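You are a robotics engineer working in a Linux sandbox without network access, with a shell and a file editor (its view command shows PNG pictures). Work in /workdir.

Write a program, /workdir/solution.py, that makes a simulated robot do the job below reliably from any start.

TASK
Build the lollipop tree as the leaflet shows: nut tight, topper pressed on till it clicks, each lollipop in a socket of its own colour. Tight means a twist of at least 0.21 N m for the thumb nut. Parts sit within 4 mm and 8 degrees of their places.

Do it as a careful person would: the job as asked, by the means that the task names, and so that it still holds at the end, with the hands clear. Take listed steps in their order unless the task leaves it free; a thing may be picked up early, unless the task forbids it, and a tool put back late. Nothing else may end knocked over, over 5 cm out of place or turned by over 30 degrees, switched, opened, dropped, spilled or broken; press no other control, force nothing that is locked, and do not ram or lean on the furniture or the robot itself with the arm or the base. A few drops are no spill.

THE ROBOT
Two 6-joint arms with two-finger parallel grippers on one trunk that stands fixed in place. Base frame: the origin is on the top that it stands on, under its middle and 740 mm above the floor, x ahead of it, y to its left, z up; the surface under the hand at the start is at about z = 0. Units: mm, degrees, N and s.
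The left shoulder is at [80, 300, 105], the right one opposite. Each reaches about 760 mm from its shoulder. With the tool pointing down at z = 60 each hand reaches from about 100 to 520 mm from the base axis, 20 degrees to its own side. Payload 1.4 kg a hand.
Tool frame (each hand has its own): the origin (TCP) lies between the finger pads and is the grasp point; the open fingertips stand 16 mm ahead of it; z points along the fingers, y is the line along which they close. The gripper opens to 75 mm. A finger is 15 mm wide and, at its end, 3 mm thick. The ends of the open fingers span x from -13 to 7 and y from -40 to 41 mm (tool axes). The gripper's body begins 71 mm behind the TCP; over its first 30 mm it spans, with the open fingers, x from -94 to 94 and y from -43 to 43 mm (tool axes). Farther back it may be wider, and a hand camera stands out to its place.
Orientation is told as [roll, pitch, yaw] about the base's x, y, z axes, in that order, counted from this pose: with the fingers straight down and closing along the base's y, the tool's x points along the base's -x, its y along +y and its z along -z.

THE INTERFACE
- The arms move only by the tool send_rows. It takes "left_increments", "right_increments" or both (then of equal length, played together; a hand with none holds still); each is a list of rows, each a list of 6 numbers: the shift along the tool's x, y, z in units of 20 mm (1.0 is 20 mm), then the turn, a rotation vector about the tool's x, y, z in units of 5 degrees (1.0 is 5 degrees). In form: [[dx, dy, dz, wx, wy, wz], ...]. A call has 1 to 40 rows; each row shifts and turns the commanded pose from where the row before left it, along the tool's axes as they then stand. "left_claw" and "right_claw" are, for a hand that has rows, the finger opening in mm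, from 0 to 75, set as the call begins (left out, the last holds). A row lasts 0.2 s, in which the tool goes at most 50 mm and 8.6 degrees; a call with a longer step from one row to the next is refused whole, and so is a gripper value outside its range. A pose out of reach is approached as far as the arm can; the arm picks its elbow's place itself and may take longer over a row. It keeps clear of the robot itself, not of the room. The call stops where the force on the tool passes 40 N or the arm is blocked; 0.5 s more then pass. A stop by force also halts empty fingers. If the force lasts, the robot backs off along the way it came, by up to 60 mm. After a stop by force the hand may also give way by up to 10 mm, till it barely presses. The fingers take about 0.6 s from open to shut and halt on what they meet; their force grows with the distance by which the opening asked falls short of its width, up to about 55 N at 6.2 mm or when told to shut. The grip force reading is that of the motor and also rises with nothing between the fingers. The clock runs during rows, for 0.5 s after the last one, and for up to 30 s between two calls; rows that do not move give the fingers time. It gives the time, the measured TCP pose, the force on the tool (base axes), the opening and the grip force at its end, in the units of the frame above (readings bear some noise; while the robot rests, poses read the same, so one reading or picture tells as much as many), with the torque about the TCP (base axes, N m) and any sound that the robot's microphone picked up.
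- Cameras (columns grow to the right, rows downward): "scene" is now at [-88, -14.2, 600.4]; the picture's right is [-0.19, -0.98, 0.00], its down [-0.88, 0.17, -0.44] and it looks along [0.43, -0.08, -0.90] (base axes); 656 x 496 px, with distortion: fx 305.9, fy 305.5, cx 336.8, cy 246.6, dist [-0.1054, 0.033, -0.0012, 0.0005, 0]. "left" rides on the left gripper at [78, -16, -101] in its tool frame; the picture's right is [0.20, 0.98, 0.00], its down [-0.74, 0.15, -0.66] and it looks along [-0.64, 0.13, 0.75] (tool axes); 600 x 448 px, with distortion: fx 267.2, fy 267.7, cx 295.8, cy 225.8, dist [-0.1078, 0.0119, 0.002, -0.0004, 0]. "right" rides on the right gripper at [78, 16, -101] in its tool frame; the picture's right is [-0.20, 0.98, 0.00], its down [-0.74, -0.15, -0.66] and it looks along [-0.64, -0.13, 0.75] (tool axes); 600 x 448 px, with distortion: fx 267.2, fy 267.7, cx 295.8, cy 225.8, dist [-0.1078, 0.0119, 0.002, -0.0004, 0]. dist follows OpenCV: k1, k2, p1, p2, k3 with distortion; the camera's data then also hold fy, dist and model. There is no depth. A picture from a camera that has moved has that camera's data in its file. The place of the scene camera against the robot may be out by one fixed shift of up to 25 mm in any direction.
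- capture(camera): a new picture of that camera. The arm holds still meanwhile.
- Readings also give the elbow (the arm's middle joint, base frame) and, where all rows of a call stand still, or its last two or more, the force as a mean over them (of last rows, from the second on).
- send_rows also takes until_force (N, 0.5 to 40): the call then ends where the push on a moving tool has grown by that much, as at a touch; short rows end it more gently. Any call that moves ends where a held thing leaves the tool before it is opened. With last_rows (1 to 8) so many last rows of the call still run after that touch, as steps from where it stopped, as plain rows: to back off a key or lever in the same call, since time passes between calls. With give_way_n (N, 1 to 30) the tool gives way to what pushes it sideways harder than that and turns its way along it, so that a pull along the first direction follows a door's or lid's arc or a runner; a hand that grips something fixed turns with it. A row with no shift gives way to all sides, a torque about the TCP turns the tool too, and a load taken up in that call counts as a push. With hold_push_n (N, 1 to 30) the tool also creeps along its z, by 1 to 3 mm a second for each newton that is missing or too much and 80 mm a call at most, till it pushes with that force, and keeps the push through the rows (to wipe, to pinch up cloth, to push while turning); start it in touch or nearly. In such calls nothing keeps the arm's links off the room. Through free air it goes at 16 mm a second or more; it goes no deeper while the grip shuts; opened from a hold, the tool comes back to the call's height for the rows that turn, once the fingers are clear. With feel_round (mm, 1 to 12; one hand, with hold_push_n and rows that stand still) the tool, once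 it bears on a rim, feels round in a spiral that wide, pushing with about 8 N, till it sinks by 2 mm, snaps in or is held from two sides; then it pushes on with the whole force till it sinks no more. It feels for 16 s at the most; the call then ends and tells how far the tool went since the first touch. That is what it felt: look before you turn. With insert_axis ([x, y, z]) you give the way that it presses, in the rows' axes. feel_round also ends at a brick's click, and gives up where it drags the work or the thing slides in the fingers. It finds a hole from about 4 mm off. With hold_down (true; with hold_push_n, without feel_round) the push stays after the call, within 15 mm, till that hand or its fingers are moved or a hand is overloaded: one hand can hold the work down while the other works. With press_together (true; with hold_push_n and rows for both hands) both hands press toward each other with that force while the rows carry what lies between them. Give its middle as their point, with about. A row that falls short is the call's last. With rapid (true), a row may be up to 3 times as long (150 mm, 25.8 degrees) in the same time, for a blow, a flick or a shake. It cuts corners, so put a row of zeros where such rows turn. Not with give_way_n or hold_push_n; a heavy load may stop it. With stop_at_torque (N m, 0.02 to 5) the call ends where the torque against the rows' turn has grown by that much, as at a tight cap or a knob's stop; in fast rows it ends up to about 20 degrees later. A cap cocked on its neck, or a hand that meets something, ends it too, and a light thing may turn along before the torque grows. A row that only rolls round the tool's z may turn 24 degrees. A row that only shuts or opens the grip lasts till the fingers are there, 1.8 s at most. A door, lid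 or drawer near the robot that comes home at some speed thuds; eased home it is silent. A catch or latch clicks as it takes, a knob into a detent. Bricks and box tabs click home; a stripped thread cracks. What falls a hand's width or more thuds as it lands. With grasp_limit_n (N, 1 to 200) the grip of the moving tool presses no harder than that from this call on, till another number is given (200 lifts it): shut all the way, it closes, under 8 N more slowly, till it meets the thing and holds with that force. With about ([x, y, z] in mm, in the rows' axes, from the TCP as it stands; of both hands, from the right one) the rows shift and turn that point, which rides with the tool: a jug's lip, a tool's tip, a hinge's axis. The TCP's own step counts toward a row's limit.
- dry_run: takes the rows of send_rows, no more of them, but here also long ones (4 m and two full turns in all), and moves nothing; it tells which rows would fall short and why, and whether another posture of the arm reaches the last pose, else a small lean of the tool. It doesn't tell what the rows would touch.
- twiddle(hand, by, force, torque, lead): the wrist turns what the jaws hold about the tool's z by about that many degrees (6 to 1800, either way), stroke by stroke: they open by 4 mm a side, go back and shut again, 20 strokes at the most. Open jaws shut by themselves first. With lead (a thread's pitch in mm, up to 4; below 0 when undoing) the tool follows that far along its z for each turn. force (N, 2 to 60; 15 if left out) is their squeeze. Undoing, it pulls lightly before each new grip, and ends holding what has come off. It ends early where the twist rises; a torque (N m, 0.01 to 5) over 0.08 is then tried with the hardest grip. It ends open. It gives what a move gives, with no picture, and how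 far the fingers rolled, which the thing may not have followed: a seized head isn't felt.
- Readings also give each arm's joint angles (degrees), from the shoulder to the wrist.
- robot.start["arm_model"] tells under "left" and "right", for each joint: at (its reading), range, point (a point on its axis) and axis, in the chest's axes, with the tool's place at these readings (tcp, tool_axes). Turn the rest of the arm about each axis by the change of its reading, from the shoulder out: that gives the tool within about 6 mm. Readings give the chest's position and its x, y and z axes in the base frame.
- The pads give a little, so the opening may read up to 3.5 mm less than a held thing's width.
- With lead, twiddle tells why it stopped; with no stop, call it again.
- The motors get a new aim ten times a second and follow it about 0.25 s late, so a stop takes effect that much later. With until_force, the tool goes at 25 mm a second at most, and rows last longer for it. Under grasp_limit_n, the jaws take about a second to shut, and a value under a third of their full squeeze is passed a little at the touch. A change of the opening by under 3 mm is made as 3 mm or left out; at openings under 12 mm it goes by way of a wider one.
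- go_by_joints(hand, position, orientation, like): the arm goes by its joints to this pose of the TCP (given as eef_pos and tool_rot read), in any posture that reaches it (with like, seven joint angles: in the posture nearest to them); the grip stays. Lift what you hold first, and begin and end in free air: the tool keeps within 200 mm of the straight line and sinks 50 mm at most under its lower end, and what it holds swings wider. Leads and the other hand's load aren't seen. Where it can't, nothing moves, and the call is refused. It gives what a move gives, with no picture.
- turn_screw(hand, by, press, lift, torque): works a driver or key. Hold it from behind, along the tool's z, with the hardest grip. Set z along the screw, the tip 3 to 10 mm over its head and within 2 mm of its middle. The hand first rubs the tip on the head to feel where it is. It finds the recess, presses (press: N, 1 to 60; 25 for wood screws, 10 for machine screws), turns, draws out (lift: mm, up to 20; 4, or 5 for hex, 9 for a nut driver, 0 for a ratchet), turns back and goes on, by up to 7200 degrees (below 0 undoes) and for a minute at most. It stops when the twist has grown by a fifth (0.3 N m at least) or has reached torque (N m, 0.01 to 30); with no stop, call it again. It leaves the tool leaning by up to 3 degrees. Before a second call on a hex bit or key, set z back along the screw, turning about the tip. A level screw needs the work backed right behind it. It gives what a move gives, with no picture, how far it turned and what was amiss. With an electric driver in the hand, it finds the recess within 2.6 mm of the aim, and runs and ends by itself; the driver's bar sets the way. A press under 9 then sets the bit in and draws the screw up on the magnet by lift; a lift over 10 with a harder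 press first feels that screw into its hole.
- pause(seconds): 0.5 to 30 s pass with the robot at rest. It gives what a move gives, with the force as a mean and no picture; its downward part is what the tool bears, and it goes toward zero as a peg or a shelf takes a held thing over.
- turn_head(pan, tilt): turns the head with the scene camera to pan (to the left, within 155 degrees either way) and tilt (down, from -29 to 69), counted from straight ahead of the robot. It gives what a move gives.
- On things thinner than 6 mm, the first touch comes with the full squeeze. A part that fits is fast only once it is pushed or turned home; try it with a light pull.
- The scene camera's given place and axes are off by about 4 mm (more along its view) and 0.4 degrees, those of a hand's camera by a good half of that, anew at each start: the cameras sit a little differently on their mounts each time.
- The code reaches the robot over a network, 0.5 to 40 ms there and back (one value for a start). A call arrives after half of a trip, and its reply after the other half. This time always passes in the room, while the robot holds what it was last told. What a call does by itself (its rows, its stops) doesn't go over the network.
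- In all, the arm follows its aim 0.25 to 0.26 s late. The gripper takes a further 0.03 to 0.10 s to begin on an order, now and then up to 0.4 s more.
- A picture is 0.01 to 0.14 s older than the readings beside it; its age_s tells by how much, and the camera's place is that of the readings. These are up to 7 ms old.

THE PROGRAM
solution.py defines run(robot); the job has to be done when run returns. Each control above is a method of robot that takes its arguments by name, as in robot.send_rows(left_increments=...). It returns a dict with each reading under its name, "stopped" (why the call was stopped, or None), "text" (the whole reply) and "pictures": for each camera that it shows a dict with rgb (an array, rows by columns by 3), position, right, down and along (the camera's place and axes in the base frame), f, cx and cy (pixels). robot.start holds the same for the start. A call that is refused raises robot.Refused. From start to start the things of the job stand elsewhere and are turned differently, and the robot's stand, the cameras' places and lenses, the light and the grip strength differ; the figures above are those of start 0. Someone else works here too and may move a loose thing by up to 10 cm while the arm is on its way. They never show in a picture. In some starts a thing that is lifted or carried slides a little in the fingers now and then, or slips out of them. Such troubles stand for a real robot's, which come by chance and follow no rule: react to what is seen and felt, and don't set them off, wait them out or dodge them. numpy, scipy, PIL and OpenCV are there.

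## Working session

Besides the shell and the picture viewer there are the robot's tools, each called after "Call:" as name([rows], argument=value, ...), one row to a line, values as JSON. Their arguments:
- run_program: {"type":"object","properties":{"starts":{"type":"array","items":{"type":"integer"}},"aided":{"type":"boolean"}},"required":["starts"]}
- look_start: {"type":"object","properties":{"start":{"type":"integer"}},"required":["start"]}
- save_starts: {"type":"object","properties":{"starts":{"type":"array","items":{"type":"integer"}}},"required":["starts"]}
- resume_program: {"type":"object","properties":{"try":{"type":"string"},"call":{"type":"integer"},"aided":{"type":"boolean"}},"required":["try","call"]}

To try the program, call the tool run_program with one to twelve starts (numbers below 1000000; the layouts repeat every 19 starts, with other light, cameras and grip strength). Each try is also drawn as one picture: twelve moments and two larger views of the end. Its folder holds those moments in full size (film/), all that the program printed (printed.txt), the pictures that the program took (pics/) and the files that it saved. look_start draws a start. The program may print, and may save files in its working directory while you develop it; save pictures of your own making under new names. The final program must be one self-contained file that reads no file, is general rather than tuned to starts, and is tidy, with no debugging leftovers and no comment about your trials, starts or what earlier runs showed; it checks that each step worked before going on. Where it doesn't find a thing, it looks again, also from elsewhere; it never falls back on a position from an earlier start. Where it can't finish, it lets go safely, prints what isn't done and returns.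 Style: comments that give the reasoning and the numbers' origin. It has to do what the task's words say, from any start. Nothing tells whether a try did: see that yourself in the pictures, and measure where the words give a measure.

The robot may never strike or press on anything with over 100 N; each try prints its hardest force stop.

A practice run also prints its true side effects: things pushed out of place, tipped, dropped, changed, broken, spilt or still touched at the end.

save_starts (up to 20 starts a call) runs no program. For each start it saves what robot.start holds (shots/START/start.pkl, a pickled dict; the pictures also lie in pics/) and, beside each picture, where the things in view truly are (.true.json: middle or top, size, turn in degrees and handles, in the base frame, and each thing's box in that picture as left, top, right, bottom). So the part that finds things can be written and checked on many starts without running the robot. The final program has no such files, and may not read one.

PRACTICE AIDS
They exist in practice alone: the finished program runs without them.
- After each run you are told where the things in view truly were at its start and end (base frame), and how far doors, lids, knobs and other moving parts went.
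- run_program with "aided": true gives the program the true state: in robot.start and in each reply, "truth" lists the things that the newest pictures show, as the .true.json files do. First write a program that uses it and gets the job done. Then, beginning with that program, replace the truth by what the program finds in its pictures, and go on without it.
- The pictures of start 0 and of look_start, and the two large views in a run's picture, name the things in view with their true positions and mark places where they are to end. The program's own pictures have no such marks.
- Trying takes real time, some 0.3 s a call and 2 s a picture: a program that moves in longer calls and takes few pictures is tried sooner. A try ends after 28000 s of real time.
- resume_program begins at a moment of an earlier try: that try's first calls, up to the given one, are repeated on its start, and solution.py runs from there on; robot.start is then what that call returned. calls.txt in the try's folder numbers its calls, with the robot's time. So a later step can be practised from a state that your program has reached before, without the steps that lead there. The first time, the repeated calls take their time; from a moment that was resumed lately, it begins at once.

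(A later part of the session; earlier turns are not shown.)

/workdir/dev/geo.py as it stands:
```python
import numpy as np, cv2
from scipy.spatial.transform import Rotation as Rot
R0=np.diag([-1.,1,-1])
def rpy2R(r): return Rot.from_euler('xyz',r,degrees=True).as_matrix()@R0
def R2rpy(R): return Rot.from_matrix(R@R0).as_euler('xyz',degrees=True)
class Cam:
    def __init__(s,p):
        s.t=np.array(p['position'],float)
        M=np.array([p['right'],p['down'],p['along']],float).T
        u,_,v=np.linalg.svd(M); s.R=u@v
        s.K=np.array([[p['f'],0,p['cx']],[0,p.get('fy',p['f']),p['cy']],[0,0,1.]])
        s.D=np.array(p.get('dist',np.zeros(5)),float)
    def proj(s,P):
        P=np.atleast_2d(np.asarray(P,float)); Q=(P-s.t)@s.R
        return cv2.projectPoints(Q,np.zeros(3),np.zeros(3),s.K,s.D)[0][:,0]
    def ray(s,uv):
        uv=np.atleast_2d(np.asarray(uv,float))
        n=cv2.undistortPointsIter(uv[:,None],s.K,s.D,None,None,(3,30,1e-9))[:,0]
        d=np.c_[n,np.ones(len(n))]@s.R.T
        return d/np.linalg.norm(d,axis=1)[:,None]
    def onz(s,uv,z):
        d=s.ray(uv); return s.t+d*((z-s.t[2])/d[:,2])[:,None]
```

View /tmp/a.png

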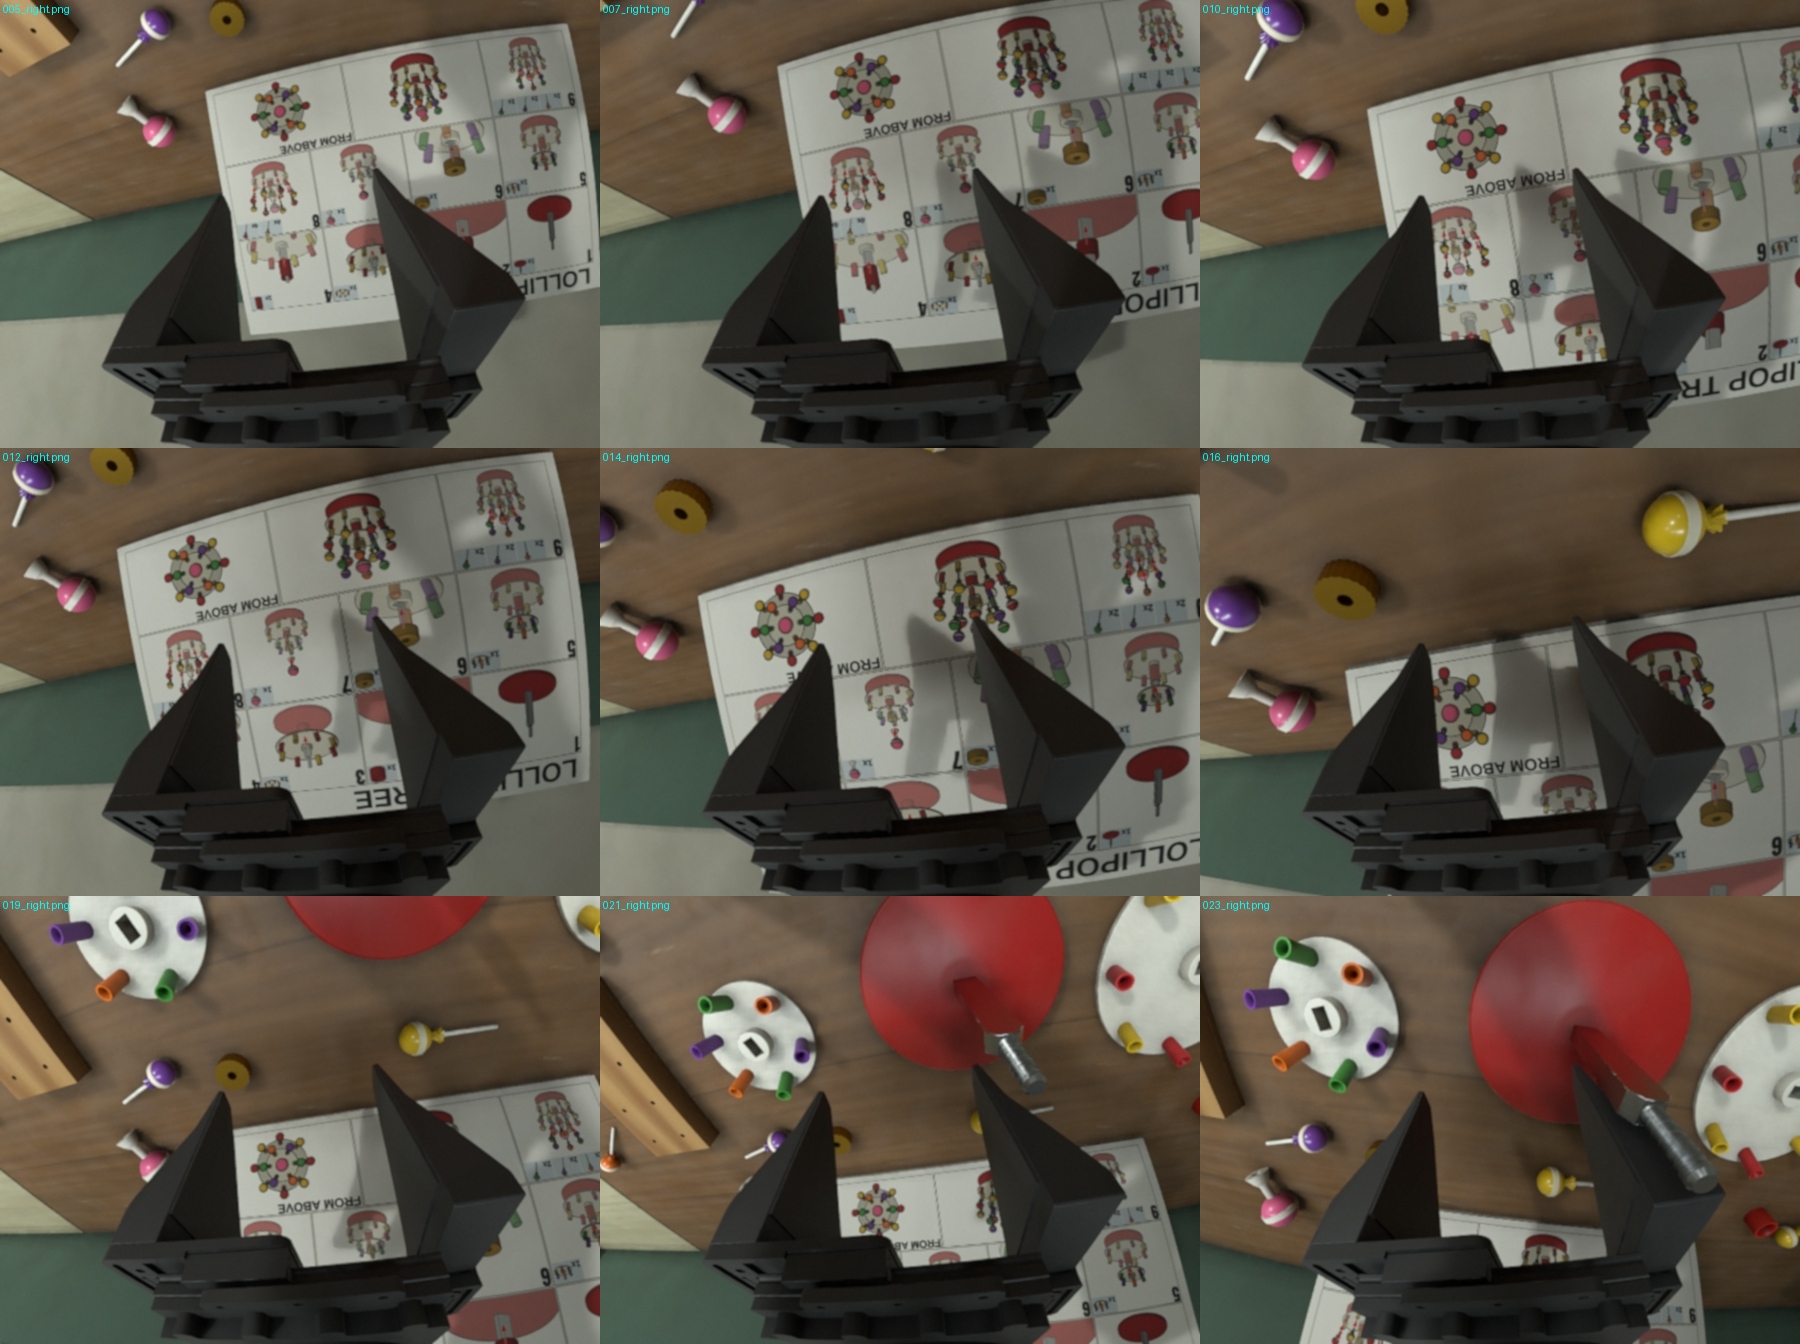

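View /tmp/b.png

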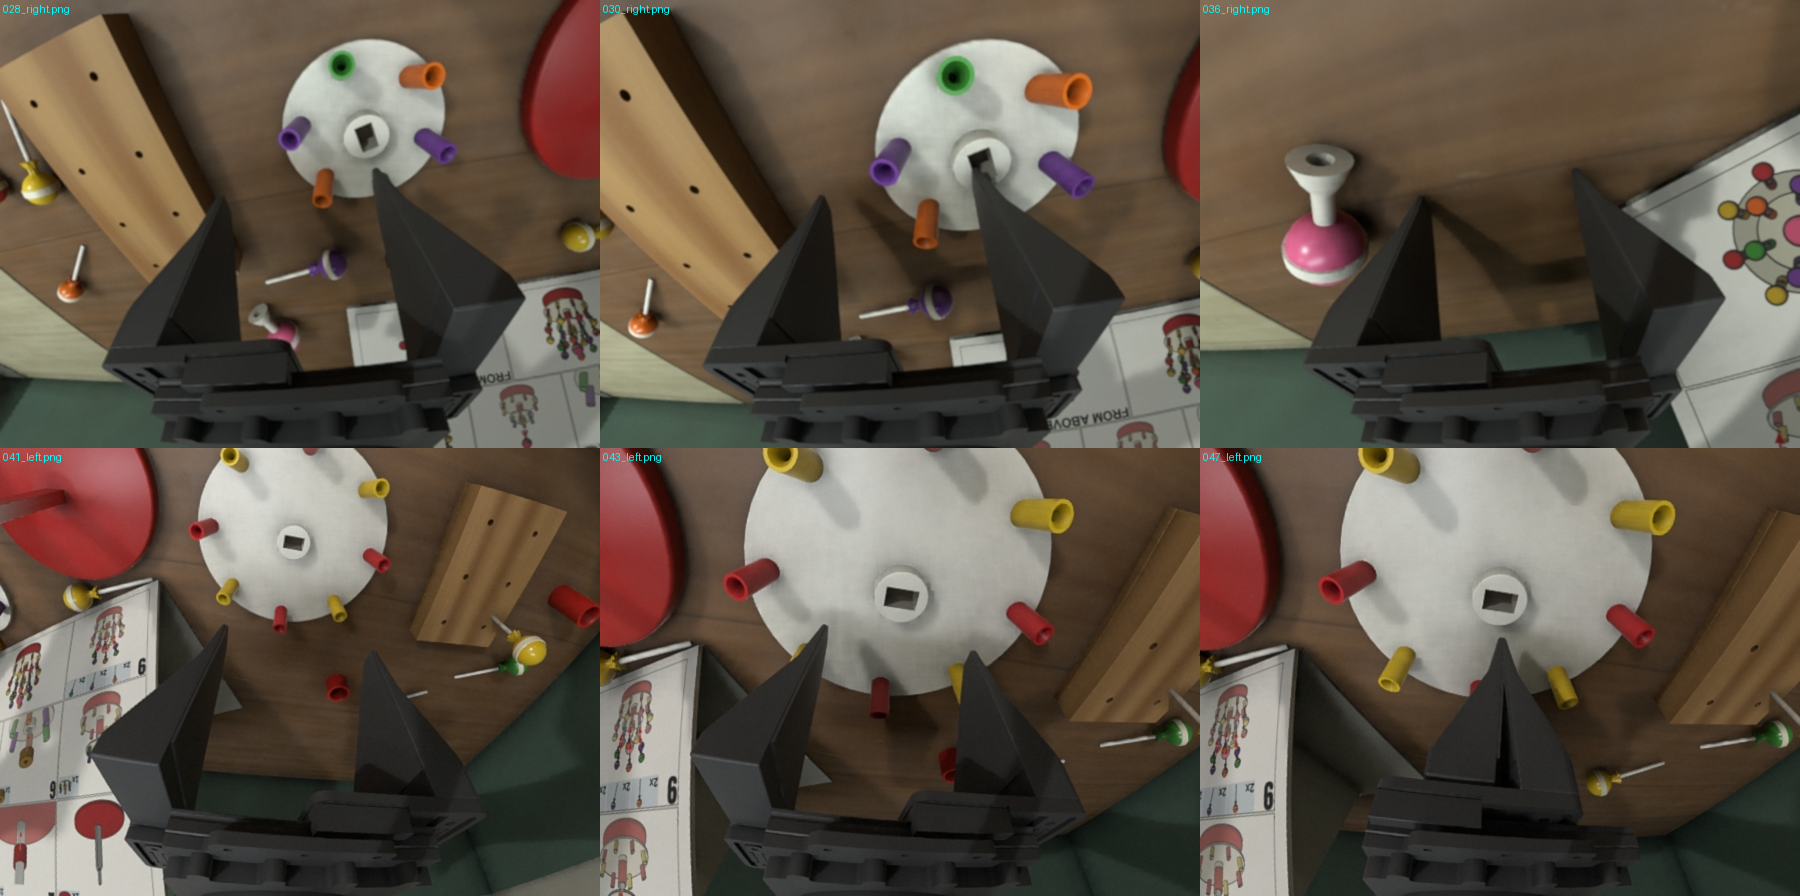

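```bash
cd /workdir; cat > /tmp/k.py <<'EOF'
import sys; sys.path.insert(0,'dev')
from geo import *
import pickle
from scipy.optimize import least_squares
def Rz(a): c,s=np.cos(a),np.sin(a); return np.array([[c,-s,0],[s,c,0],[0,0,1]])
def Ry(a): c,s=np.cos(a),np.sin(a); return np.array([[c,0,s],[0,1,0],[-s,0,c]])
def Rx(a): c,s=np.cos(a),np.sin(a); return np.array([[1,0,0],[0,c,-s],[0,s,c]])
def fk(q,sg,P):
    q=np.radians(q)
    r0,z0,l1,l2,o2,l3,l4,off,bx,by=P
    R=Rz(-sg*q[0]); p=np.array([bx,sg*by,0])+R@[r0,0,z0]
    R=R@Ry(q[1]); p=p+R@[0,0,l1]
    R=R@Ry(q[3]); p=p+R@[-o2,0,l2]
    R=R@Ry(q[4]); p=p+R@[0,0,l3]
    R=R@Rx(-sg*(q[5]-np.pi/2))@Rz(-sg*q[6])
    return p+R@[off,0,l4],R
D=[]
for tag,r in pickle.load(open('runs/002_start0/log.pkl','rb')):
    if 'clock' in r: D.append(r)
for i in range(19): D.append(pickle.load(open(f'shots/{i}/start.pkl','rb')))
def res(P):
    o=[]
    for r in D:
        for h,sg in (('left',1),('right',-1)):
            p,R=fk(r[h+'_joint angles'],sg,P)
            o.append(np.r_[p-r[h+'_eef_pos'],Rot.from_matrix(R.T@rpy2R(r[h+'_tool_rot'])).as_rotvec(degrees=True)])
    return np.array(o)
P0=[20,105,264,245,60,74.1,166.3,44,60,300]
print(np.abs(res(P0)).max(0),res(P0).std(0))
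s=least_squares(lambda P:np.r_[res(P)[:,:3].ravel(),(P-P0)*.1],P0); print(s.x.round(2),res(s.x).std(0))
for i in range(19):
    m=pickle.load(open(f'shots/{i}/start.pkl','rb')); a=m['arm_model']['left']
    P=np.array(a['point']); T=np.array(a['tool_axes']); t=np.array(a['tcp'])
    print(i,m['chest position'],P[0],np.linalg.norm(P[3]-P[1]).round(1),np.linalg.norm(P[4]-P[3]).round(1),(T@(t-P[4])).round(1),(T@(t-P[5])).round(1))
    c=m['pictures']['left']; R=rpy2R(m['left_tool_rot']); print('    ',(R.T@(c['position']-m['left_eef_pos'])).round(1),(R.T@c['along']).round(3),(R.T@c['right']).round(3),c['cx'],c['cy'],c['dist'])
EOF
python3 /tmp/k.py
```

```text
[0.61592441 0.53332146 0.64361909 0.09484609 0.13593675 0.10176529] [0.17385069 0.20324006 0.2208186  0.03770448 0.06316461 0.04492484]
[ 19.71 105.11 264.01 245.35  59.6   74.76 165.24  43.89  59.92 299.97] [0.16836895 0.19325048 0.21407562 0.03770448 0.06316461 0.04492484]
0 [0.1, 0.1, 105.1] [ 60.  300.  -40.9] 264.1 252.2 [ 43.9   0.3 240.4] [ 83.5   0.3 166.3]
     [  77.8  -15.6 -100.7] [-0.644  0.133  0.753] [0.203 0.979 0.   ] 295.8 225.8 [-0.1078  0.0119  0.002  -0.0004  0.    ]
1 [0.1, 0.2, 104.7] [ 60.  300.  -40.9] 264.1 252.2 [ 44.    0.4 240.3] [ 83.6   0.3 166.3]
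     [  78.4  -16.8 -100.8] [-0.644  0.133  0.754] [0.203 0.979 0.001] 295.8 225.8 [-0.1078  0.0119  0.002  -0.0004  0.    ]
2 [-0.2, 0.1, 105.1] [ 60.  300.  -40.9] 264.1 252.2 [ 44.1   0.4 240.4] [ 83.5   0.2 166.4]
     [  77.4  -16.1 -100.7] [-0.644  0.134  0.753] [ 0.203  0.979 -0.   ] 295.8 225.8 [-0.1078  0.0119  0.002  -0.0004  0.    ]
3 [0.0, 0.1, 105.0] [ 60.  300.  -40.9] 264.1 252.3 [ 44.    0.4 240.3] [ 83.5   0.2 166.3]
     [  77.8  -16.9 -100.8] [-0.641  0.132  0.756] [0.203 0.979 0.001] 295.8 225.8 [-0.1078  0.0119  0.002  -0.0004  0.    ]
4 [-0.0, -0.0, 105.0] [ 60.  300.  -40.9] 264.1 252.3 [ 44.    0.3 240.3] [ 83.5   0.2 166.4]
     [  77.6  -16.6 -100.6] [-0.645  0.133  0.753] [0.203 0.979 0.001] 295.8 225.8 [-0.1078  0.0119  0.002  -0.0004  0.    ]
5 [0.1, 0.0, 105.1] [ 60.  300.  -40.9] 264.0 252.2 [ 44.    0.4 240.4] [ 83.6   0.3 166.4]
     [  78.1  -17.  -100.8] [-0.643  0.133  0.754] [0.203 0.979 0.   ] 295.8 225.8 [-0.1078  0.0119  0.002  -0.0004  0.    ]
6 [-0.1, -0.2, 105.0] [ 60.  300.  -40.9] 264.0 252.2 [ 43.4  -0.3 240.3] [ 62.5 -34.9 166.3]
     [  78.6  -16.5 -101.1] [-0.643  0.133  0.754] [ 0.201  0.98  -0.001] 295.8 225.8 [-0.1078  0.0119  0.002  -0.0004  0.    ]
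7 [0.0, -0.0, 105.1] [ 60.  300.  -40.9] 264.1 252.2 [ 44.    0.3 240.3] [ 83.5   0.3 166.4]
     [  78.8  -16.3 -100.8] [-0.643  0.133  0.754] [ 0.203  0.979 -0.   ] 295.8 225.8 [-0.1078  0.0119  0.002  -0.0004  0.    ]
8 [0.1, -0.1, 105.0] [ 60.  300.  -40.9] 264.1 252.2 [4.400e+01 2.000e-01 2.403e+02] [ 83.5   0.2 166.2]
     [  77.8  -15.6 -100.9] [-0.643  0.133  0.754] [0.203 0.979 0.   ] 295.8 225.8 [-0.1078  0.0119  0.002  -0.0004  0.    ]
9 [0.0, -0.1, 105.0] [ 60.  300.  -40.9] 264.0 252.2 [4.400e+01 2.000e-01 2.403e+02] [ 83.5   0.3 166.3]
     [  77.5  -15.3 -101. ] [-0.643  0.131  0.754] [0.201 0.98  0.001] 295.8 225.8 [-0.1078  0.0119  0.002  -0.0004  0.    ]
10 [-0.0, -0.0, 105.0] [ 60.  300.  -40.9] 264.1 252.3 [ 44.    0.3 240.3] [ 83.5   0.2 166.3]
     [  79.   -16.2 -101. ] [-0.643  0.135  0.754] [ 0.205  0.979 -0.   ] 295.8 225.8 [-0.1078  0.0119  0.002  -0.0004  0.    ]
11 [-0.2, -0.2, 104.9] [ 60.  300.  -40.9] 264.1 252.2 [4.400e+01 2.000e-01 2.403e+02] [ 83.4   0.2 166.3]
     [  78.   -16.4 -100.8] [-0.642  0.133  0.755] [ 0.202  0.979 -0.001] 295.8 225.8 [-0.1078  0.0119  0.002  -0.0004  0.    ]
12 [-0.1, 0.2, 105.2] [ 60.  300.  -40.9] 264.0 252.3 [ 44.    0.3 240.3] [ 83.5   0.2 166.3]
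     [  77.5  -16.4 -100.7] [-0.643  0.135  0.754] [ 0.203  0.979 -0.002] 295.8 225.8 [-0.1078  0.0119  0.002  -0.0004  0.    ]
13 [-0.0, -0.0, 105.0] [ 60.  300.  -40.9] 264.1 252.2 [ 44.    0.3 240.3] [ 83.5   0.2 166.3]
     [  78.   -16.7 -100.9] [-0.642  0.132  0.755] [0.202 0.979 0.001] 295.8 225.8 [-0.1078  0.0119  0.002  -0.0004  0.    ]
14 [-0.1, -0.0, 105.0] [ 60.  300.  -40.9] 264.0 252.2 [4.410e+01 2.000e-01 2.403e+02] [ 83.5   0.2 166.3]
     [  77.9  -15.7 -100.8] [-0.644  0.133  0.753] [0.203 0.979 0.001] 295.8 225.8 [-0.1078  0.0119  0.002  -0.0004  0.    ]
15 [-0.1, -0.1, 105.1] [ 60.  300.  -40.9] 264.0 252.2 [ 44.    0.3 240.3] [ 83.5   0.2 166.3]
     [  78.2  -15.8 -100.6] [-0.643  0.132  0.755] [0.203 0.979 0.001] 295.8 225.8 [-0.1078  0.0119  0.002  -0.0004  0.    ]
16 [0.1, -0.0, 105.2] [ 60.  300.  -40.9] 264.0 252.2 [ 44.    0.3 240.2] [ 83.5   0.2 166.3]
     [  77.7  -15.6 -100.6] [-0.644  0.131  0.754] [0.201 0.98  0.001] 295.8 225.8 [-0.1078  0.0119  0.002  -0.0004  0.    ]
17 [0.1, -0.1, 105.0] [ 60.  300.  -40.9] 264.0 252.3 [4.400e+01 2.000e-01 2.402e+02] [ 83.5   0.3 166.3]
     [  77.9  -16.8 -100.4] [-0.643  0.135  0.754] [ 0.204  0.979 -0.001] 295.8 225.8 [-0.1078  0.0119  0.002  -0.0004  0.    ]
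18 [-0.1, 0.1, 105.1] [ 60.  300.  -40.9] 264.0 252.3 [ 43.9   0.4 240.3] [ 83.4   0.2 166.3]
     [  77.8  -17.  -100.8] [-0.644  0.132  0.754] [0.201 0.979 0.   ] 295.8 225.8 [-0.1078  0.0119  0.002  -0.0004  0.    ]
```

```bash
cd /workdir; cat > dev/kin.py <<'EOF'
import numpy as np
from scipy.spatial.transform import Rotation as Rot
R0=np.diag([-1.,1,-1])
def rpy2R(r): return Rot.from_euler('xyz',r,degrees=True).as_matrix()@R0
def R2rpy(R): return Rot.from_matrix(R@R0).as_euler('xyz',degrees=True)
def Rz(a): a=np.radians(a); c,s=np.cos(a),np.sin(a); return np.array([[c,-s,0],[s,c,0],[0,0,1]])
def Ry(a): a=np.radians(a); c,s=np.cos(a),np.sin(a); return np.array([[c,0,s],[0,1,0],[-s,0,c]])
def Rx(a): a=np.radians(a); c,s=np.cos(a),np.sin(a); return np.array([[1,0,0],[0,c,-s],[0,s,c]])
# q: yaw (ccw), shoulder, elbow, wrist pitch, wrist side, roll
LO=np.array([-148,-88,2,-88,-88,-118.]); HI=np.array([148,118,175,88,88,118.])
def own(q7,sg): return np.array([-sg*q7[0],q7[1],q7[3],q7[4],-sg*(q7[5]-90),-sg*q7[6]])
def fk(q,sg):
    R=Rz(q[0]); p=np.array([60,sg*300,0])+R@[20,0,105]
    R=R@Ry(q[1]); p=p+R@[0,0,264]
    R=R@Ry(q[2]); p=p+R@[-60,0,245]
    R=R@Ry(q[3]); p=p+R@[0,0,74.1]
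    R=R@Rx(q[4])@Rz(q[5])
    return p+R@[44,0,166.3],R
def ik(p,R,sg):
    w=np.asarray(p,float)-R@[44,0,166.3]-[60,sg*300,105]
    q0=np.degrees(np.arctan2(w[1],w[0]))
    M=Rz(-q0)@R
    z=M[:,2]; a=np.degrees(np.arctan2(z[0],z[2]))%360; q4=-np.degrees(np.arcsin(np.clip(z[1],-1,1)))
    N=(Ry(a)@Rx(q4)).T@M; q5=np.degrees(np.arctan2(N[1,0],N[0,0]))
    r=np.hypot(w[0],w[1])-20-74.1*np.sin(np.radians(a)); h=w[2]-74.1*np.cos(np.radians(a))
    l1,l2=264,np.hypot(245,60); d=np.hypot(r,h)
    c=(d*d-l1*l1-l2*l2)/(2*l1*l2)
    if abs(c)>1: return None
    e=np.arccos(c); q1=np.degrees(np.arctan2(r,h)-np.arctan2(l2*np.sin(e),l1+l2*np.cos(e)))
    q2=np.degrees(e+np.arctan2(60,245))
    return np.array([q0,q1,q2,a-q1-q2,q4,q5])
def margin(q): return -99 if q is None else min((q-LO).min(),(HI-q).min())
EOF
cat > /tmp/k.py <<'EOF'
import sys; sys.path.insert(0,'dev')
from kin import *
q=np.array([10,20,80,50,30,-70.]); print(ik(*fk(q,1),1))
for pitch,yaw in ((0,0),(0,90),(-10,0),(-20,0),(-45,0),(20,0),(30,0)):
    print('pitch',pitch,'yaw',yaw)
    for z in (15,50,100,125,150,175,200,250,300):
        ok=[r for r in range(40,800,5) if margin(ik([60+r,300,z],rpy2R([0,pitch,yaw]),1))>1]
        print('  z',z,(ok[0],ok[-1]) if ok else None,end=';')
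    print()
import pickle,json
from geo import Cam
import cv2
for i in range(19):
    s=pickle.load(open(f'shots/{i}/start.pkl','rb'))
    c=Cam(s['pictures']['scene']); im=s['pictures']['scene']['rgb'].astype(int)
    m=((im[...,0]>2.0*im[...,1])&(im[...,0]>50)).astype(np.uint8)
    m=cv2.morphologyEx(m,cv2.MORPH_CLOSE,np.ones((9,9)))
    n,l,st,ce=cv2.connectedComponentsWithStats(m); k=1+st[1:,4].argmax()
    b=c.onz(ce[k],10)[0]
    print(i,b.round(),'rL',np.hypot(b[0]-60,b[1]-300).round(),'rR',np.hypot(b[0]-60,b[1]+300).round())
EOF
python3 /tmp/k.py
```

```text
[ 10.  20.  80.  50.  30. -70.]
pitch 0 yaw 0
  z 15 (40, 465);  z 50 (40, 445);  z 100 (40, 405);  z 125 (70, 375);  z 150 (115, 335);  z 175 (205, 240);  z 200 None;  z 250 None;  z 300 None;
pitch 0 yaw 90
  z 15 (40, 505);  z 50 (40, 490);  z 100 (75, 450);  z 125 (105, 420);  z 150 (150, 375);  z 175 (245, 280);  z 200 None;  z 250 None;  z 300 None;
pitch -10 yaw 0
  z 15 (40, 510);  z 50 (40, 495);  z 100 (40, 470);  z 125 (60, 450);  z 150 (85, 425);  z 175 (120, 390);  z 200 (170, 335);  z 250 None;  z 300 None;
pitch -20 yaw 0
  z 15 (40, 550);  z 50 (40, 540);  z 100 (40, 520);  z 125 (50, 505);  z 150 (70, 485);  z 175 (90, 465);  z 200 (115, 440);  z 250 (220, 335);  z 300 None;
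pitch -45 yaw 0
  z 15 (130, 660);  z 50 (115, 650);  z 100 (90, 635);  z 125 (90, 625);  z 150 (90, 610);  z 175 (90, 595);  z 200 (90, 580);  z 250 (90, 540);  z 300 (120, 485);
pitch 20 yaw 0
  z 15 (40, 350);  z 50 (40, 320);  z 100 (55, 240);  z 125 None;  z 150 None;  z 175 None;  z 200 None;  z 250 None;  z 300 None;
pitch 30 yaw 0
  z 15 (40, 290);  z 50 (40, 250);  z 100 None;  z 125 None;  z 150 None;  z 175 None;  z 200 None;  z 250 None;  z 300 None;
0 [315. -80.  10.] rL 458.0 rR 337.0
1 [ 309. -177.   10.] rL 538.0 rR 278.0
2 [307. 119.  10.] rL 306.0 rR 486.0
3 [314.  25.  10.] rL 375.0 rR 413.0
4 [ 314. -179.   10.] rL 542.0 rR 281.0
5 [ 318. -176.   10.] rL 542.0 rR 286.0
6 [318. 244.  10.] rL 264.0 rR 603.0
7 [319. 134.  10.] rL 308.0 rR 505.0
8 [328.  22.  10.] rL 386.0 rR 419.0
9 [321. 118.  10.] rL 318.0 rR 493.0
10 [325. 138.  10.] rL 310.0 rR 512.0
11 [ 316. -172.   10.] rL 537.0 rR 286.0
12 [ 323. -183.   10.] rL 550.0 rR 288.0
13 [315. 126.  10.] rL 309.0 rR 496.0
14 [ 320. -177.   10.] rL 543.0 rR 287.0
15 [317.  21.  10.] rL 379.0 rR 411.0
16 [326. -85.  10.] rL 468.0 rR 342.0
17 [305. 229.  10.] rL 255.0 rR 583.0
18 [306. 126.  10.] rL 302.0 rR 492.0
```

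```bash
cd /workdir; cat dev/kin.py > dev/base1.py; cat >> dev/base1.py <<'EOF'
import pickle,time,cv2
LOG=[]
def keep(tag,r):
    LOG.append((tag,r)); return r
def dump():
    pickle.dump(LOG,open('log.pkl','wb'))
def rv(R): return Rot.from_matrix(R).as_rotvec(degrees=True)
def vr(w): return Rot.from_rotvec(w,degrees=True).as_matrix()
CAMP={1:np.array([78,-16.2,-101]),-1:np.array([78,16.2,-101])}
def CAMR(sg):
    r=np.array([.2025*sg,.979,0]); a=np.array([-.643,.133*sg,.754]); return np.array([r,np.cross(a,r),a]).T
class Arm:
    def __init__(s,robot,h):
        s.r=robot; s.h=h; s.sg=1 if h=='left' else -1; s.last=robot.start
        s.p,s.R=s.meas()
    def meas(s):
        return np.array(s.last[s.h+'_eef_pos']),rpy2R(s.last[s.h+'_tool_rot'])
    def send(s,poses,claw=None,**kw):
        for k in range(0,len(poses),40):
            rows=[]
            for p,R in poses[k:k+40]:
                rows.append(list(s.R.T@(p-s.p)/20)+list(rv(s.R.T@R)/5)); s.p,s.R=np.array(p,float),R
            a={s.h+'_increments':rows}
            if claw is not None: a[s.h+'_claw']=claw
            r=s.r.send_rows(**a,**kw); s.last=r
            keep(('go',s.h,s.p,s.R),r)
            pm,Rm=s.meas()
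            extra=[l for l in r['text'].split('\n') if not l.startswith(('left_','right_','clock','chest','head')) and 'joints allow' not in l]
            print(s.h,'cmd',np.round(s.p,1),np.round(R2rpy(s.R),1),'err',(pm-s.p).round(1),rv(Rm@s.R.T).round(1),'F',r[s.h+'_wrist_force'],'op',r[s.h+'_opening'],r[s.h+'_grip_force'],r['stopped'],'t',r['clock'],extra)
        return r
    def line(s,p,R,step=25,astep=6,hold=0,**kw):
        if np.ndim(R)==1: R=rpy2R(R)
        p=np.array(p,float); w=rv(s.R.T@R)
        n=max(1,int(np.ceil(max(np.linalg.norm(p-s.p)/step,np.linalg.norm(w)/astep))))
        poses=[(s.p+(p-s.p)*i/n,s.R@vr(w*i/n)) for i in range(1,n+1)]
        m=min(margin(ik(*x,s.sg)) for x in poses)
        assert m>0,('unreachable',p,R2rpy(R),m)
        return s.send(poses+[poses[-1]]*hold,**kw)
    def joint(s,q,hold=1,**kw):
        assert margin(q)>0,q
        q0=ik(s.p,s.R,s.sg); n=1
        while True:
            poses=[fk(q0+(q-q0)*i/n,s.sg) for i in range(n+1)]
            if all(np.linalg.norm(a[0]-b[0])<40 and np.linalg.norm(rv(a[1].T@b[1]))<8 for a,b in zip(poses,poses[1:])): break
            n+=1
        return s.send(poses[1:]+[poses[-1]]*hold,**kw)
    def to(s,p,R,**kw):
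        if np.ndim(R)==1: R=rpy2R(R)
        return s.joint(ik(p,R,s.sg),**kw)
    def snap(s,cam=None):
        return keep(('snap',cam or s.h,s.last),s.r.capture(camera=cam or s.h))
EOF
cat > /tmp/plan.py <<'EOF'
import sys; sys.path.insert(0,'dev')
from base1 import *
rng=np.random.default_rng(1)
pts=np.array([[0,40,16],[0,-40,16],[-94,50,-71],[-94,-50,-71],[94,40,-85],[94,-40,-85],[0,60,-71],[0,-60,-71],[-80,0,-170]])
def safe(q,sg):
    p,R=fk(q,sg); P=p+pts@R.T
    if P[:,2].min()<150 and np.hypot(P[:,0]-315,P[:,1]+80).min()<70: return False
    if P[:,2].min()<110: return False
    if ((P[:,0]>505+.3*P[:,2])&(P[:,1]>-330)&(P[:,1]<170)).any(): return False
    if np.hypot(P[:,0]-60,P[:,1]-300*sg).min()<150 or np.hypot(P[:,0]-60,P[:,1]+300*sg).min()<200 or np.hypot(P[:,0]+30,P[:,1]).min()<130: return False
    return margin(q)>3
out={}
for sg in (1,-1):
    q=ik([397,297*sg,118],rpy2R([0,0,0]),sg); L=[]
    while len(L)<36:
        tgt=np.array([rng.uniform(150,480),sg*rng.uniform(-100,450),0])
        R=Rz(rng.uniform(-130,130)-sg*30)@Ry(rng.uniform(-35,35))@Rx(rng.uniform(-20,20))@R0
        C=R@CAMR(sg); ax=C@np.array([0,-.35,1]); ax/=np.linalg.norm(ax)
        if ax[2]>-.6: continue
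        c=tgt-ax*rng.uniform(230,380); p=c-R@CAMP[sg]
        qq=ik(p,R,sg)
        if qq is None or np.abs(qq-q).max()>90: continue
        if all(safe(q+(qq-q)*t,sg) for t in np.linspace(.1 if not L else 0,1,15)): L.append(qq.round(1).tolist()); q=qq
    out[sg]=L
print('Q=',out)
EOF
python3 /tmp/plan.py > /tmp/Q.py; cat dev/base1.py /tmp/Q.py > solution.py; cat >> solution.py <<'EOF'
def run(robot):
    keep(('start',),robot.start)
    L=Arm(robot,'left'); R=Arm(robot,'right')
    t=time.time()
    try:
        R.joint(np.array([-30,10,70,70,0,0.]))
        for q in Q[1]:
            L.joint(np.array(q)); L.snap()
        L.joint(np.array([0,10,70,60,0,0.]))
        L.joint(np.array([30,10,70,70,0,0.]))
        R.joint(np.array([0,10,70,70,0,0.]))
        for q in Q[-1]:
            R.joint(np.array(q)); R.snap()
        R.joint(np.array([0,10,70,60,0,0.]))
        R.joint(np.array([-60,10,70,70,0,0.]))
        L.joint(np.array([60,10,70,70,0,0.]))
        R.snap('scene')
    finally:
        print(time.time()-t)
        dump()
EOF
```

```text
(no output)
```

Call:
run_program(starts=[0,19], aided=true)

```text
start 0: the program ran to its end; ended at 187 s after 152 calls; force stops 0; side effects: none; picture: runs/003_start0/film.png
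truly, at the start (base frame, mm): short sleeve middle [485.0, 202.0, 11.0], turned -13.0 degrees; long sleeve middle [312.0, 422.0, 23.0], turned -7.0 degrees; large tier middle [325.0, 115.0, 15.0], turned -89.0 degrees; small tier middle [324.0, -253.0, 15.0], turned 13.0 degrees; red lollipop middle [141.0, -32.0, 9.0], turned 76.0 degrees; yellow lollipop middle [273.0, -493.0, 9.0], turned 78.0 degrees; red lollipop middle [259.0, -555.0, 9.0], turned 91.0 degrees; yellow lollipop middle [348.0, 326.0, 51.0], turned 108.0 degrees; red lollipop middle [180.0, -387.0, 9.0], turned 151.0 degrees; yellow lollipop middle [453.0, -32.0, 9.0], turned -5.0 degrees; red lollipop middle [167.0, 216.0, 9.0], turned -56.0 degrees; yellow lollipop middle [495.0, 290.0, 9.0], turned 19.0 degrees; green lollipop middle [130.0, -134.0, 9.0], turned -158.0 degrees; purple lollipop middle [82.0, 62.0, 9.0], turned 15.0 degrees; orange lollipop middle [112.0, -498.0, 9.0], turned -120.0 degrees; green lollipop middle [424.0, 395.0, 9.0], turned -146.0 degrees
truly, at the end (base frame, mm): short sleeve middle [485.0, 202.0, 11.0], turned -13.0 degrees; long sleeve middle [312.0, 422.0, 23.0], turned -7.0 degrees; large tier middle [325.0, 115.0, 15.0], turned -89.0 degrees; small tier middle [324.0, -253.0, 15.0], turned 13.0 degrees; red lollipop middle [141.0, -32.0, 9.0], turned 76.0 degrees; yellow lollipop middle [273.0, -493.0, 9.0], turned 78.0 degrees; red lollipop middle [259.0, -555.0, 9.0], turned 91.0 degrees; yellow lollipop middle [348.0, 326.0, 51.0], turned 108.0 degrees; red lollipop middle [180.0, -387.0, 9.0], turned 151.0 degrees; yellow lollipop middle [453.0, -32.0, 9.0], turned -5.0 degrees; red lollipop middle [167.0, 216.0, 9.0], turned -56.0 degrees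; yellow lollipop middle [495.0, 290.0, 9.0], turned 19.0 degrees; green lollipop middle [130.0, -134.0, 9.0], turned -158.0 degrees; purple lollipop middle [82.0, 62.0, 9.0], turned 15.0 degrees; orange lollipop middle [112.0, -498.0, 9.0], turned -120.0 degrees; green lollipop middle [424.0, 395.0, 9.0], turned -146.0 degrees
ne t 154.6 ['stops so far: 1']
right cmd [250.2 -95.1 211.9] [-15.3  -2.7 115. ] err [-3.1 -1.4 -0.3] [-0.   0.6  0.3] F [0.1, -1.2, -0.9] op 75.0 0.1 None t 157.2 ['stops so far: 1']
right cmd [207.1 -44.6 199.5] [-12.8 -20.3  76.7] err [-1.4 -0.4  0.1] [0.3 0.2 0.3] F [0.3, -0.6, -0.7] op 75.0 0.0 None t 159.1 ['stops so far: 1']
right cmd [ 359.1 -433.3  150.6] [-5.  -4.4 12.9] err [-1.2 -2.4 -1. ] [ 0.  -0.1  0.1] F [-4.0, 1.5, -2.9] op 75.0 0.0 None t 162.5 ['stops so far: 1']
right cmd [ 361.8 -261.3  149.8] [-19.6  14.3  45.1] err [-2.1  0.3 -0.7] [ 0.5 -0.1  0.3] F [-1.0, -0.4, -0.2] op 75.0 0.1 None t 164.5 ['stops so far: 1']
right cmd [ 433.2 -341.6  172. ] [ -6.  -18.   80.3] err [-1.3  0.4  0.7] [-0.2  0.1  0.1] F [-1.5, 0.7, -0.6] op 75.0 0.1 None t 166.8 ['stops so far: 1']
right cmd [ 288.8 -342.7  156.6] [-17.8   5.5  94.3] err [-1.8  0.2 -0.1] [ 0.5  0.  -0.2] F [0.4, 0.4, 0.6] op 75.0 0.0 None t 168.3 ['stops so far: 1']
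right cmd [ 298.2 -130.6  208.4] [ -2.8 -17.6  49.7] err [-1.7 -1.6  0.5] [-0.   0.   0.1] F [-0.7, -1.2, -1.5] op 75.0 0.1 None t 170.4 ['stops so far: 1']
right cmd [ 381.4 -287.8  164.3] [  7.6 -17.1 -27.7] err [-1.7  0.5 -1.2] [ 0.2 -0.   0.4] F [-1.1, 0.7, -0.1] op 75.0 0.0 None t 173.2 ['stops so far: 1']
right cmd [ 373.  -185.8  158.6] [ 17.5  28.4 -68.1] err [-1.3 -0.8  0.4] [-0.  -0.3  0.4] F [-0.3, -0.3, 0.5] op 75.0 0.0 None t 175.7 ['stops so far: 1']
right cmd [ 387.2 -329.9  155.3] [  3.  -19.5 -74.8] err [-1.4 -0.  -2. ] [0.4 0.2 0.1] F [-0.5, -0.2, 0.0] op 75.0 0.0 None t 177.8 ['stops so far: 1']
right cmd [333.9 -79.2 211.4] [ 16.1  -1.  -19.6] err [-3.7 -3.   0.3] [ 0.1  0.1 -0.1] F [-2.8, -2.2, -2.5] op 75.0 0.0 None t 180.2 ['stops so far: 1']
right cmd [ 477.5 -300.   254.2] [  0. -40.   0.] err [-1.1  0.6 -3.3] [0.4 0.7 0. ] F [0.0, 0.6, -0.5] op 75.0 0.0 None t 182.5 ['stops so far: 1']
right cmd [ 249.4 -628.   236.4] [  0. -30. -60.] err [-1.5 -0.9 -1.1] [0.2 0.  0. ] F [-0.2, -0.4, -0.2] op 75.0 0.0 None t 185.4 ['stops so far: 1']
left cmd [249.4 628.  236.4] [  0. -30.  60.] err [ 138.8 -165.9   31.7] [ -6.8 -16.5 -45.5] F [-0.9, -4.3, -1.9] op 74.7 0.0 stopped in row 6 (left hand): the arm was blocked (hand on something outside); the commanded pose is now the measured one t 187.4 ['the left forearm leant on something, up to 5 N', 'stops so far: 2', 'stopped in row 6 (left hand): the arm was blocked (hand on something outside); the commanded pose is now the measured one']
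226.94058084487915

start 19: the program ran to its end; ended at 187 s after 152 calls; force stops 1, the hardest at 40 N; side effects: none; picture: runs/003_start19/film.png
truly, at the start (base frame, mm): short sleeve middle [485.0, 202.0, 11.0], turned -13.0 degrees; long sleeve middle [312.0, 422.0, 23.0], turned -7.0 degrees; large tier middle [325.0, 115.0, 15.0], turned -89.0 degrees; small tier middle [324.0, -253.0, 15.0], turned 13.0 degrees; red lollipop middle [141.0, -32.0, 9.0], turned 76.0 degrees; yellow lollipop middle [273.0, -493.0, 9.0], turned 78.0 degrees; red lollipop middle [259.0, -555.0, 9.0], turned 91.0 degrees; yellow lollipop middle [348.0, 326.0, 51.0], turned 108.0 degrees; red lollipop middle [180.0, -387.0, 9.0], turned 151.0 degrees; yellow lollipop middle [453.0, -32.0, 9.0], turned -5.0 degrees; red lollipop middle [167.0, 216.0, 9.0], turned -56.0 degrees; yellow lollipop middle [495.0, 290.0, 9.0], turned 19.0 degrees; green lollipop middle [130.0, -134.0, 9.0], turned -158.0 degrees; purple lollipop middle [82.0, 62.0, 9.0], turned 15.0 degrees; orange lollipop middle [112.0, -498.0, 9.0], turned -120.0 degrees; green lollipop middle [424.0, 395.0, 9.0], turned -146.0 degrees
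truly, at the end (base frame, mm): short sleeve middle [485.0, 202.0, 11.0], turned -13.0 degrees; long sleeve middle [312.0, 422.0, 23.0], turned -7.0 degrees; large tier middle [325.0, 115.0, 15.0], turned -89.0 degrees; small tier middle [324.0, -253.0, 15.0], turned 13.0 degrees; red lollipop middle [141.0, -32.0, 9.0], turned 76.0 degrees; yellow lollipop middle [273.0, -493.0, 9.0], turned 78.0 degrees; red lollipop middle [259.0, -555.0, 9.0], turned 91.0 degrees; yellow lollipop middle [348.0, 326.0, 51.0], turned 108.0 degrees; red lollipop middle [180.0, -387.0, 9.0], turned 151.0 degrees; yellow lollipop middle [453.0, -32.0, 9.0], turned -5.0 degrees; red lollipop middle [167.0, 216.0, 9.0], turned -56.0 degrees; yellow lollipop middle [495.0, 290.0, 9.0], turned 19.0 degrees; green lollipop middle [130.0, -134.0, 9.0], turned -158.0 degrees; purple lollipop middle [82.0, 62.0, 9.0], turned 15.0 degrees; orange lollipop middle [112.0, -498.0, 9.0], turned -120.0 degrees; green lollipop middle [424.0, 395.0, 9.0], turned -146.0 degrees
 1']
right cmd [250.2 -95.1 211.9] [-15.3  -2.7 115. ] err [-0.3 -1.1 -1.9] [0.1 0.5 0.2] F [-0.1, 0.6, 1.4] op 75.0 0.1 None t 157.0 ['stops so far: 1']
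right cmd [207.1 -44.6 199.5] [-12.8 -20.3  76.7] err [ 0.5 -1.8  0. ] [0.  0.4 0.4] F [0.1, -0.1, -0.8] op 75.0 0.1 None t 159.0 ['stops so far: 1']
right cmd [ 359.1 -433.3  150.6] [-5.  -4.4 12.9] err [-0.6 -1.8 -2.1] [-0.1  0.3 -0.1] F [2.4, -0.5, 1.2] op 75.0 0.2 None t 162.4 ['stops so far: 1']
right cmd [ 361.8 -261.3  149.8] [-19.6  14.3  45.1] err [ 0.2 -0.7 -0.5] [0.5 0.1 0.1] F [-0.6, -0.1, 1.0] op 75.0 0.1 None t 164.3 ['stops so far: 1']
right cmd [ 433.2 -341.6  172. ] [ -6.  -18.   80.3] err [-0.7 -1.7 -0.9] [-0.3  0.4 -0. ] F [-1.2, 1.2, -0.3] op 75.0 0.2 None t 166.7 ['stops so far: 1']
right cmd [ 288.8 -342.7  156.6] [-17.8   5.5  94.3] err [-0.6 -1.   0.6] [0.2 0.4 0. ] F [0.4, 0.7, 0.7] op 75.0 0.0 None t 168.2 ['stops so far: 1']
right cmd [ 298.2 -130.6  208.4] [ -2.8 -17.6  49.7] err [-0.3 -1.9 -0.9] [0.1 0.3 0.2] F [-1.5, 0.2, -0.9] op 75.0 0.0 None t 170.3 ['stops so far: 1']
right cmd [ 381.4 -287.8  164.3] [  7.6 -17.1 -27.7] err [ 0.7 -0.3  0.1] [0.3 0.1 0.2] F [-2.3, 0.2, -1.5] op 75.0 0.2 None t 173.0 ['stops so far: 1']
right cmd [ 373.  -185.8  158.6] [ 17.5  28.4 -68.1] err [-0.1 -0.4 -0.3] [-0.   0.2  0.3] F [-0.1, 0.0, 1.2] op 75.0 0.1 None t 175.7 ['stops so far: 1']
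right cmd [ 387.2 -329.9  155.3] [  3.  -19.5 -74.8] err [ 0.8  0.3 -1.5] [0.3 0.3 0.2] F [0.1, -0.2, -0.9] op 75.0 0.0 None t 177.8 ['stops so far: 1']
right cmd [333.9 -79.2 211.4] [ 16.1  -1.  -19.6] err [-0.2 -1.8  0.2] [ 0.1  0.3 -0.1] F [0.6, 0.5, -0.2] op 75.0 0.3 None t 180.1 ['stops so far: 1']
right cmd [ 477.5 -300.   254.2] [  0. -40.   0.] err [-0.2 -1.2 -2.9] [0.2 0.6 0.1] F [3.3, -0.4, 2.6] op 75.0 0.1 None t 182.4 ['stops so far: 1']
right cmd [ 249.4 -628.   236.4] [  0. -30. -60.] err [ 2.  -1.7 -0.9] [-0.1  0.1  0.2] F [-0.6, 0.8, 0.6] op 75.0 0.1 None t 185.4 ['stops so far: 1']
left cmd [249.4 628.  236.4] [  0. -30.  60.] err [ 141.8 -165.5   29.4] [ -7.5 -15.3 -44.5] F [-2.2, -5.0, -4.0] op 74.1 0.1 stopped in row 6 (left hand): the force on the tool passed its limit at 40 N (the readings are from after the stop); the commanded pose is now the measured one t 187.1 ['stops so far: 2, the hardest at 40 N', 'stopped in row 6 (left hand): the force on the tool passed its limit at 40 N (the readings are from after the stop); the commanded pose is now the measured one']
226.14129066467285
```

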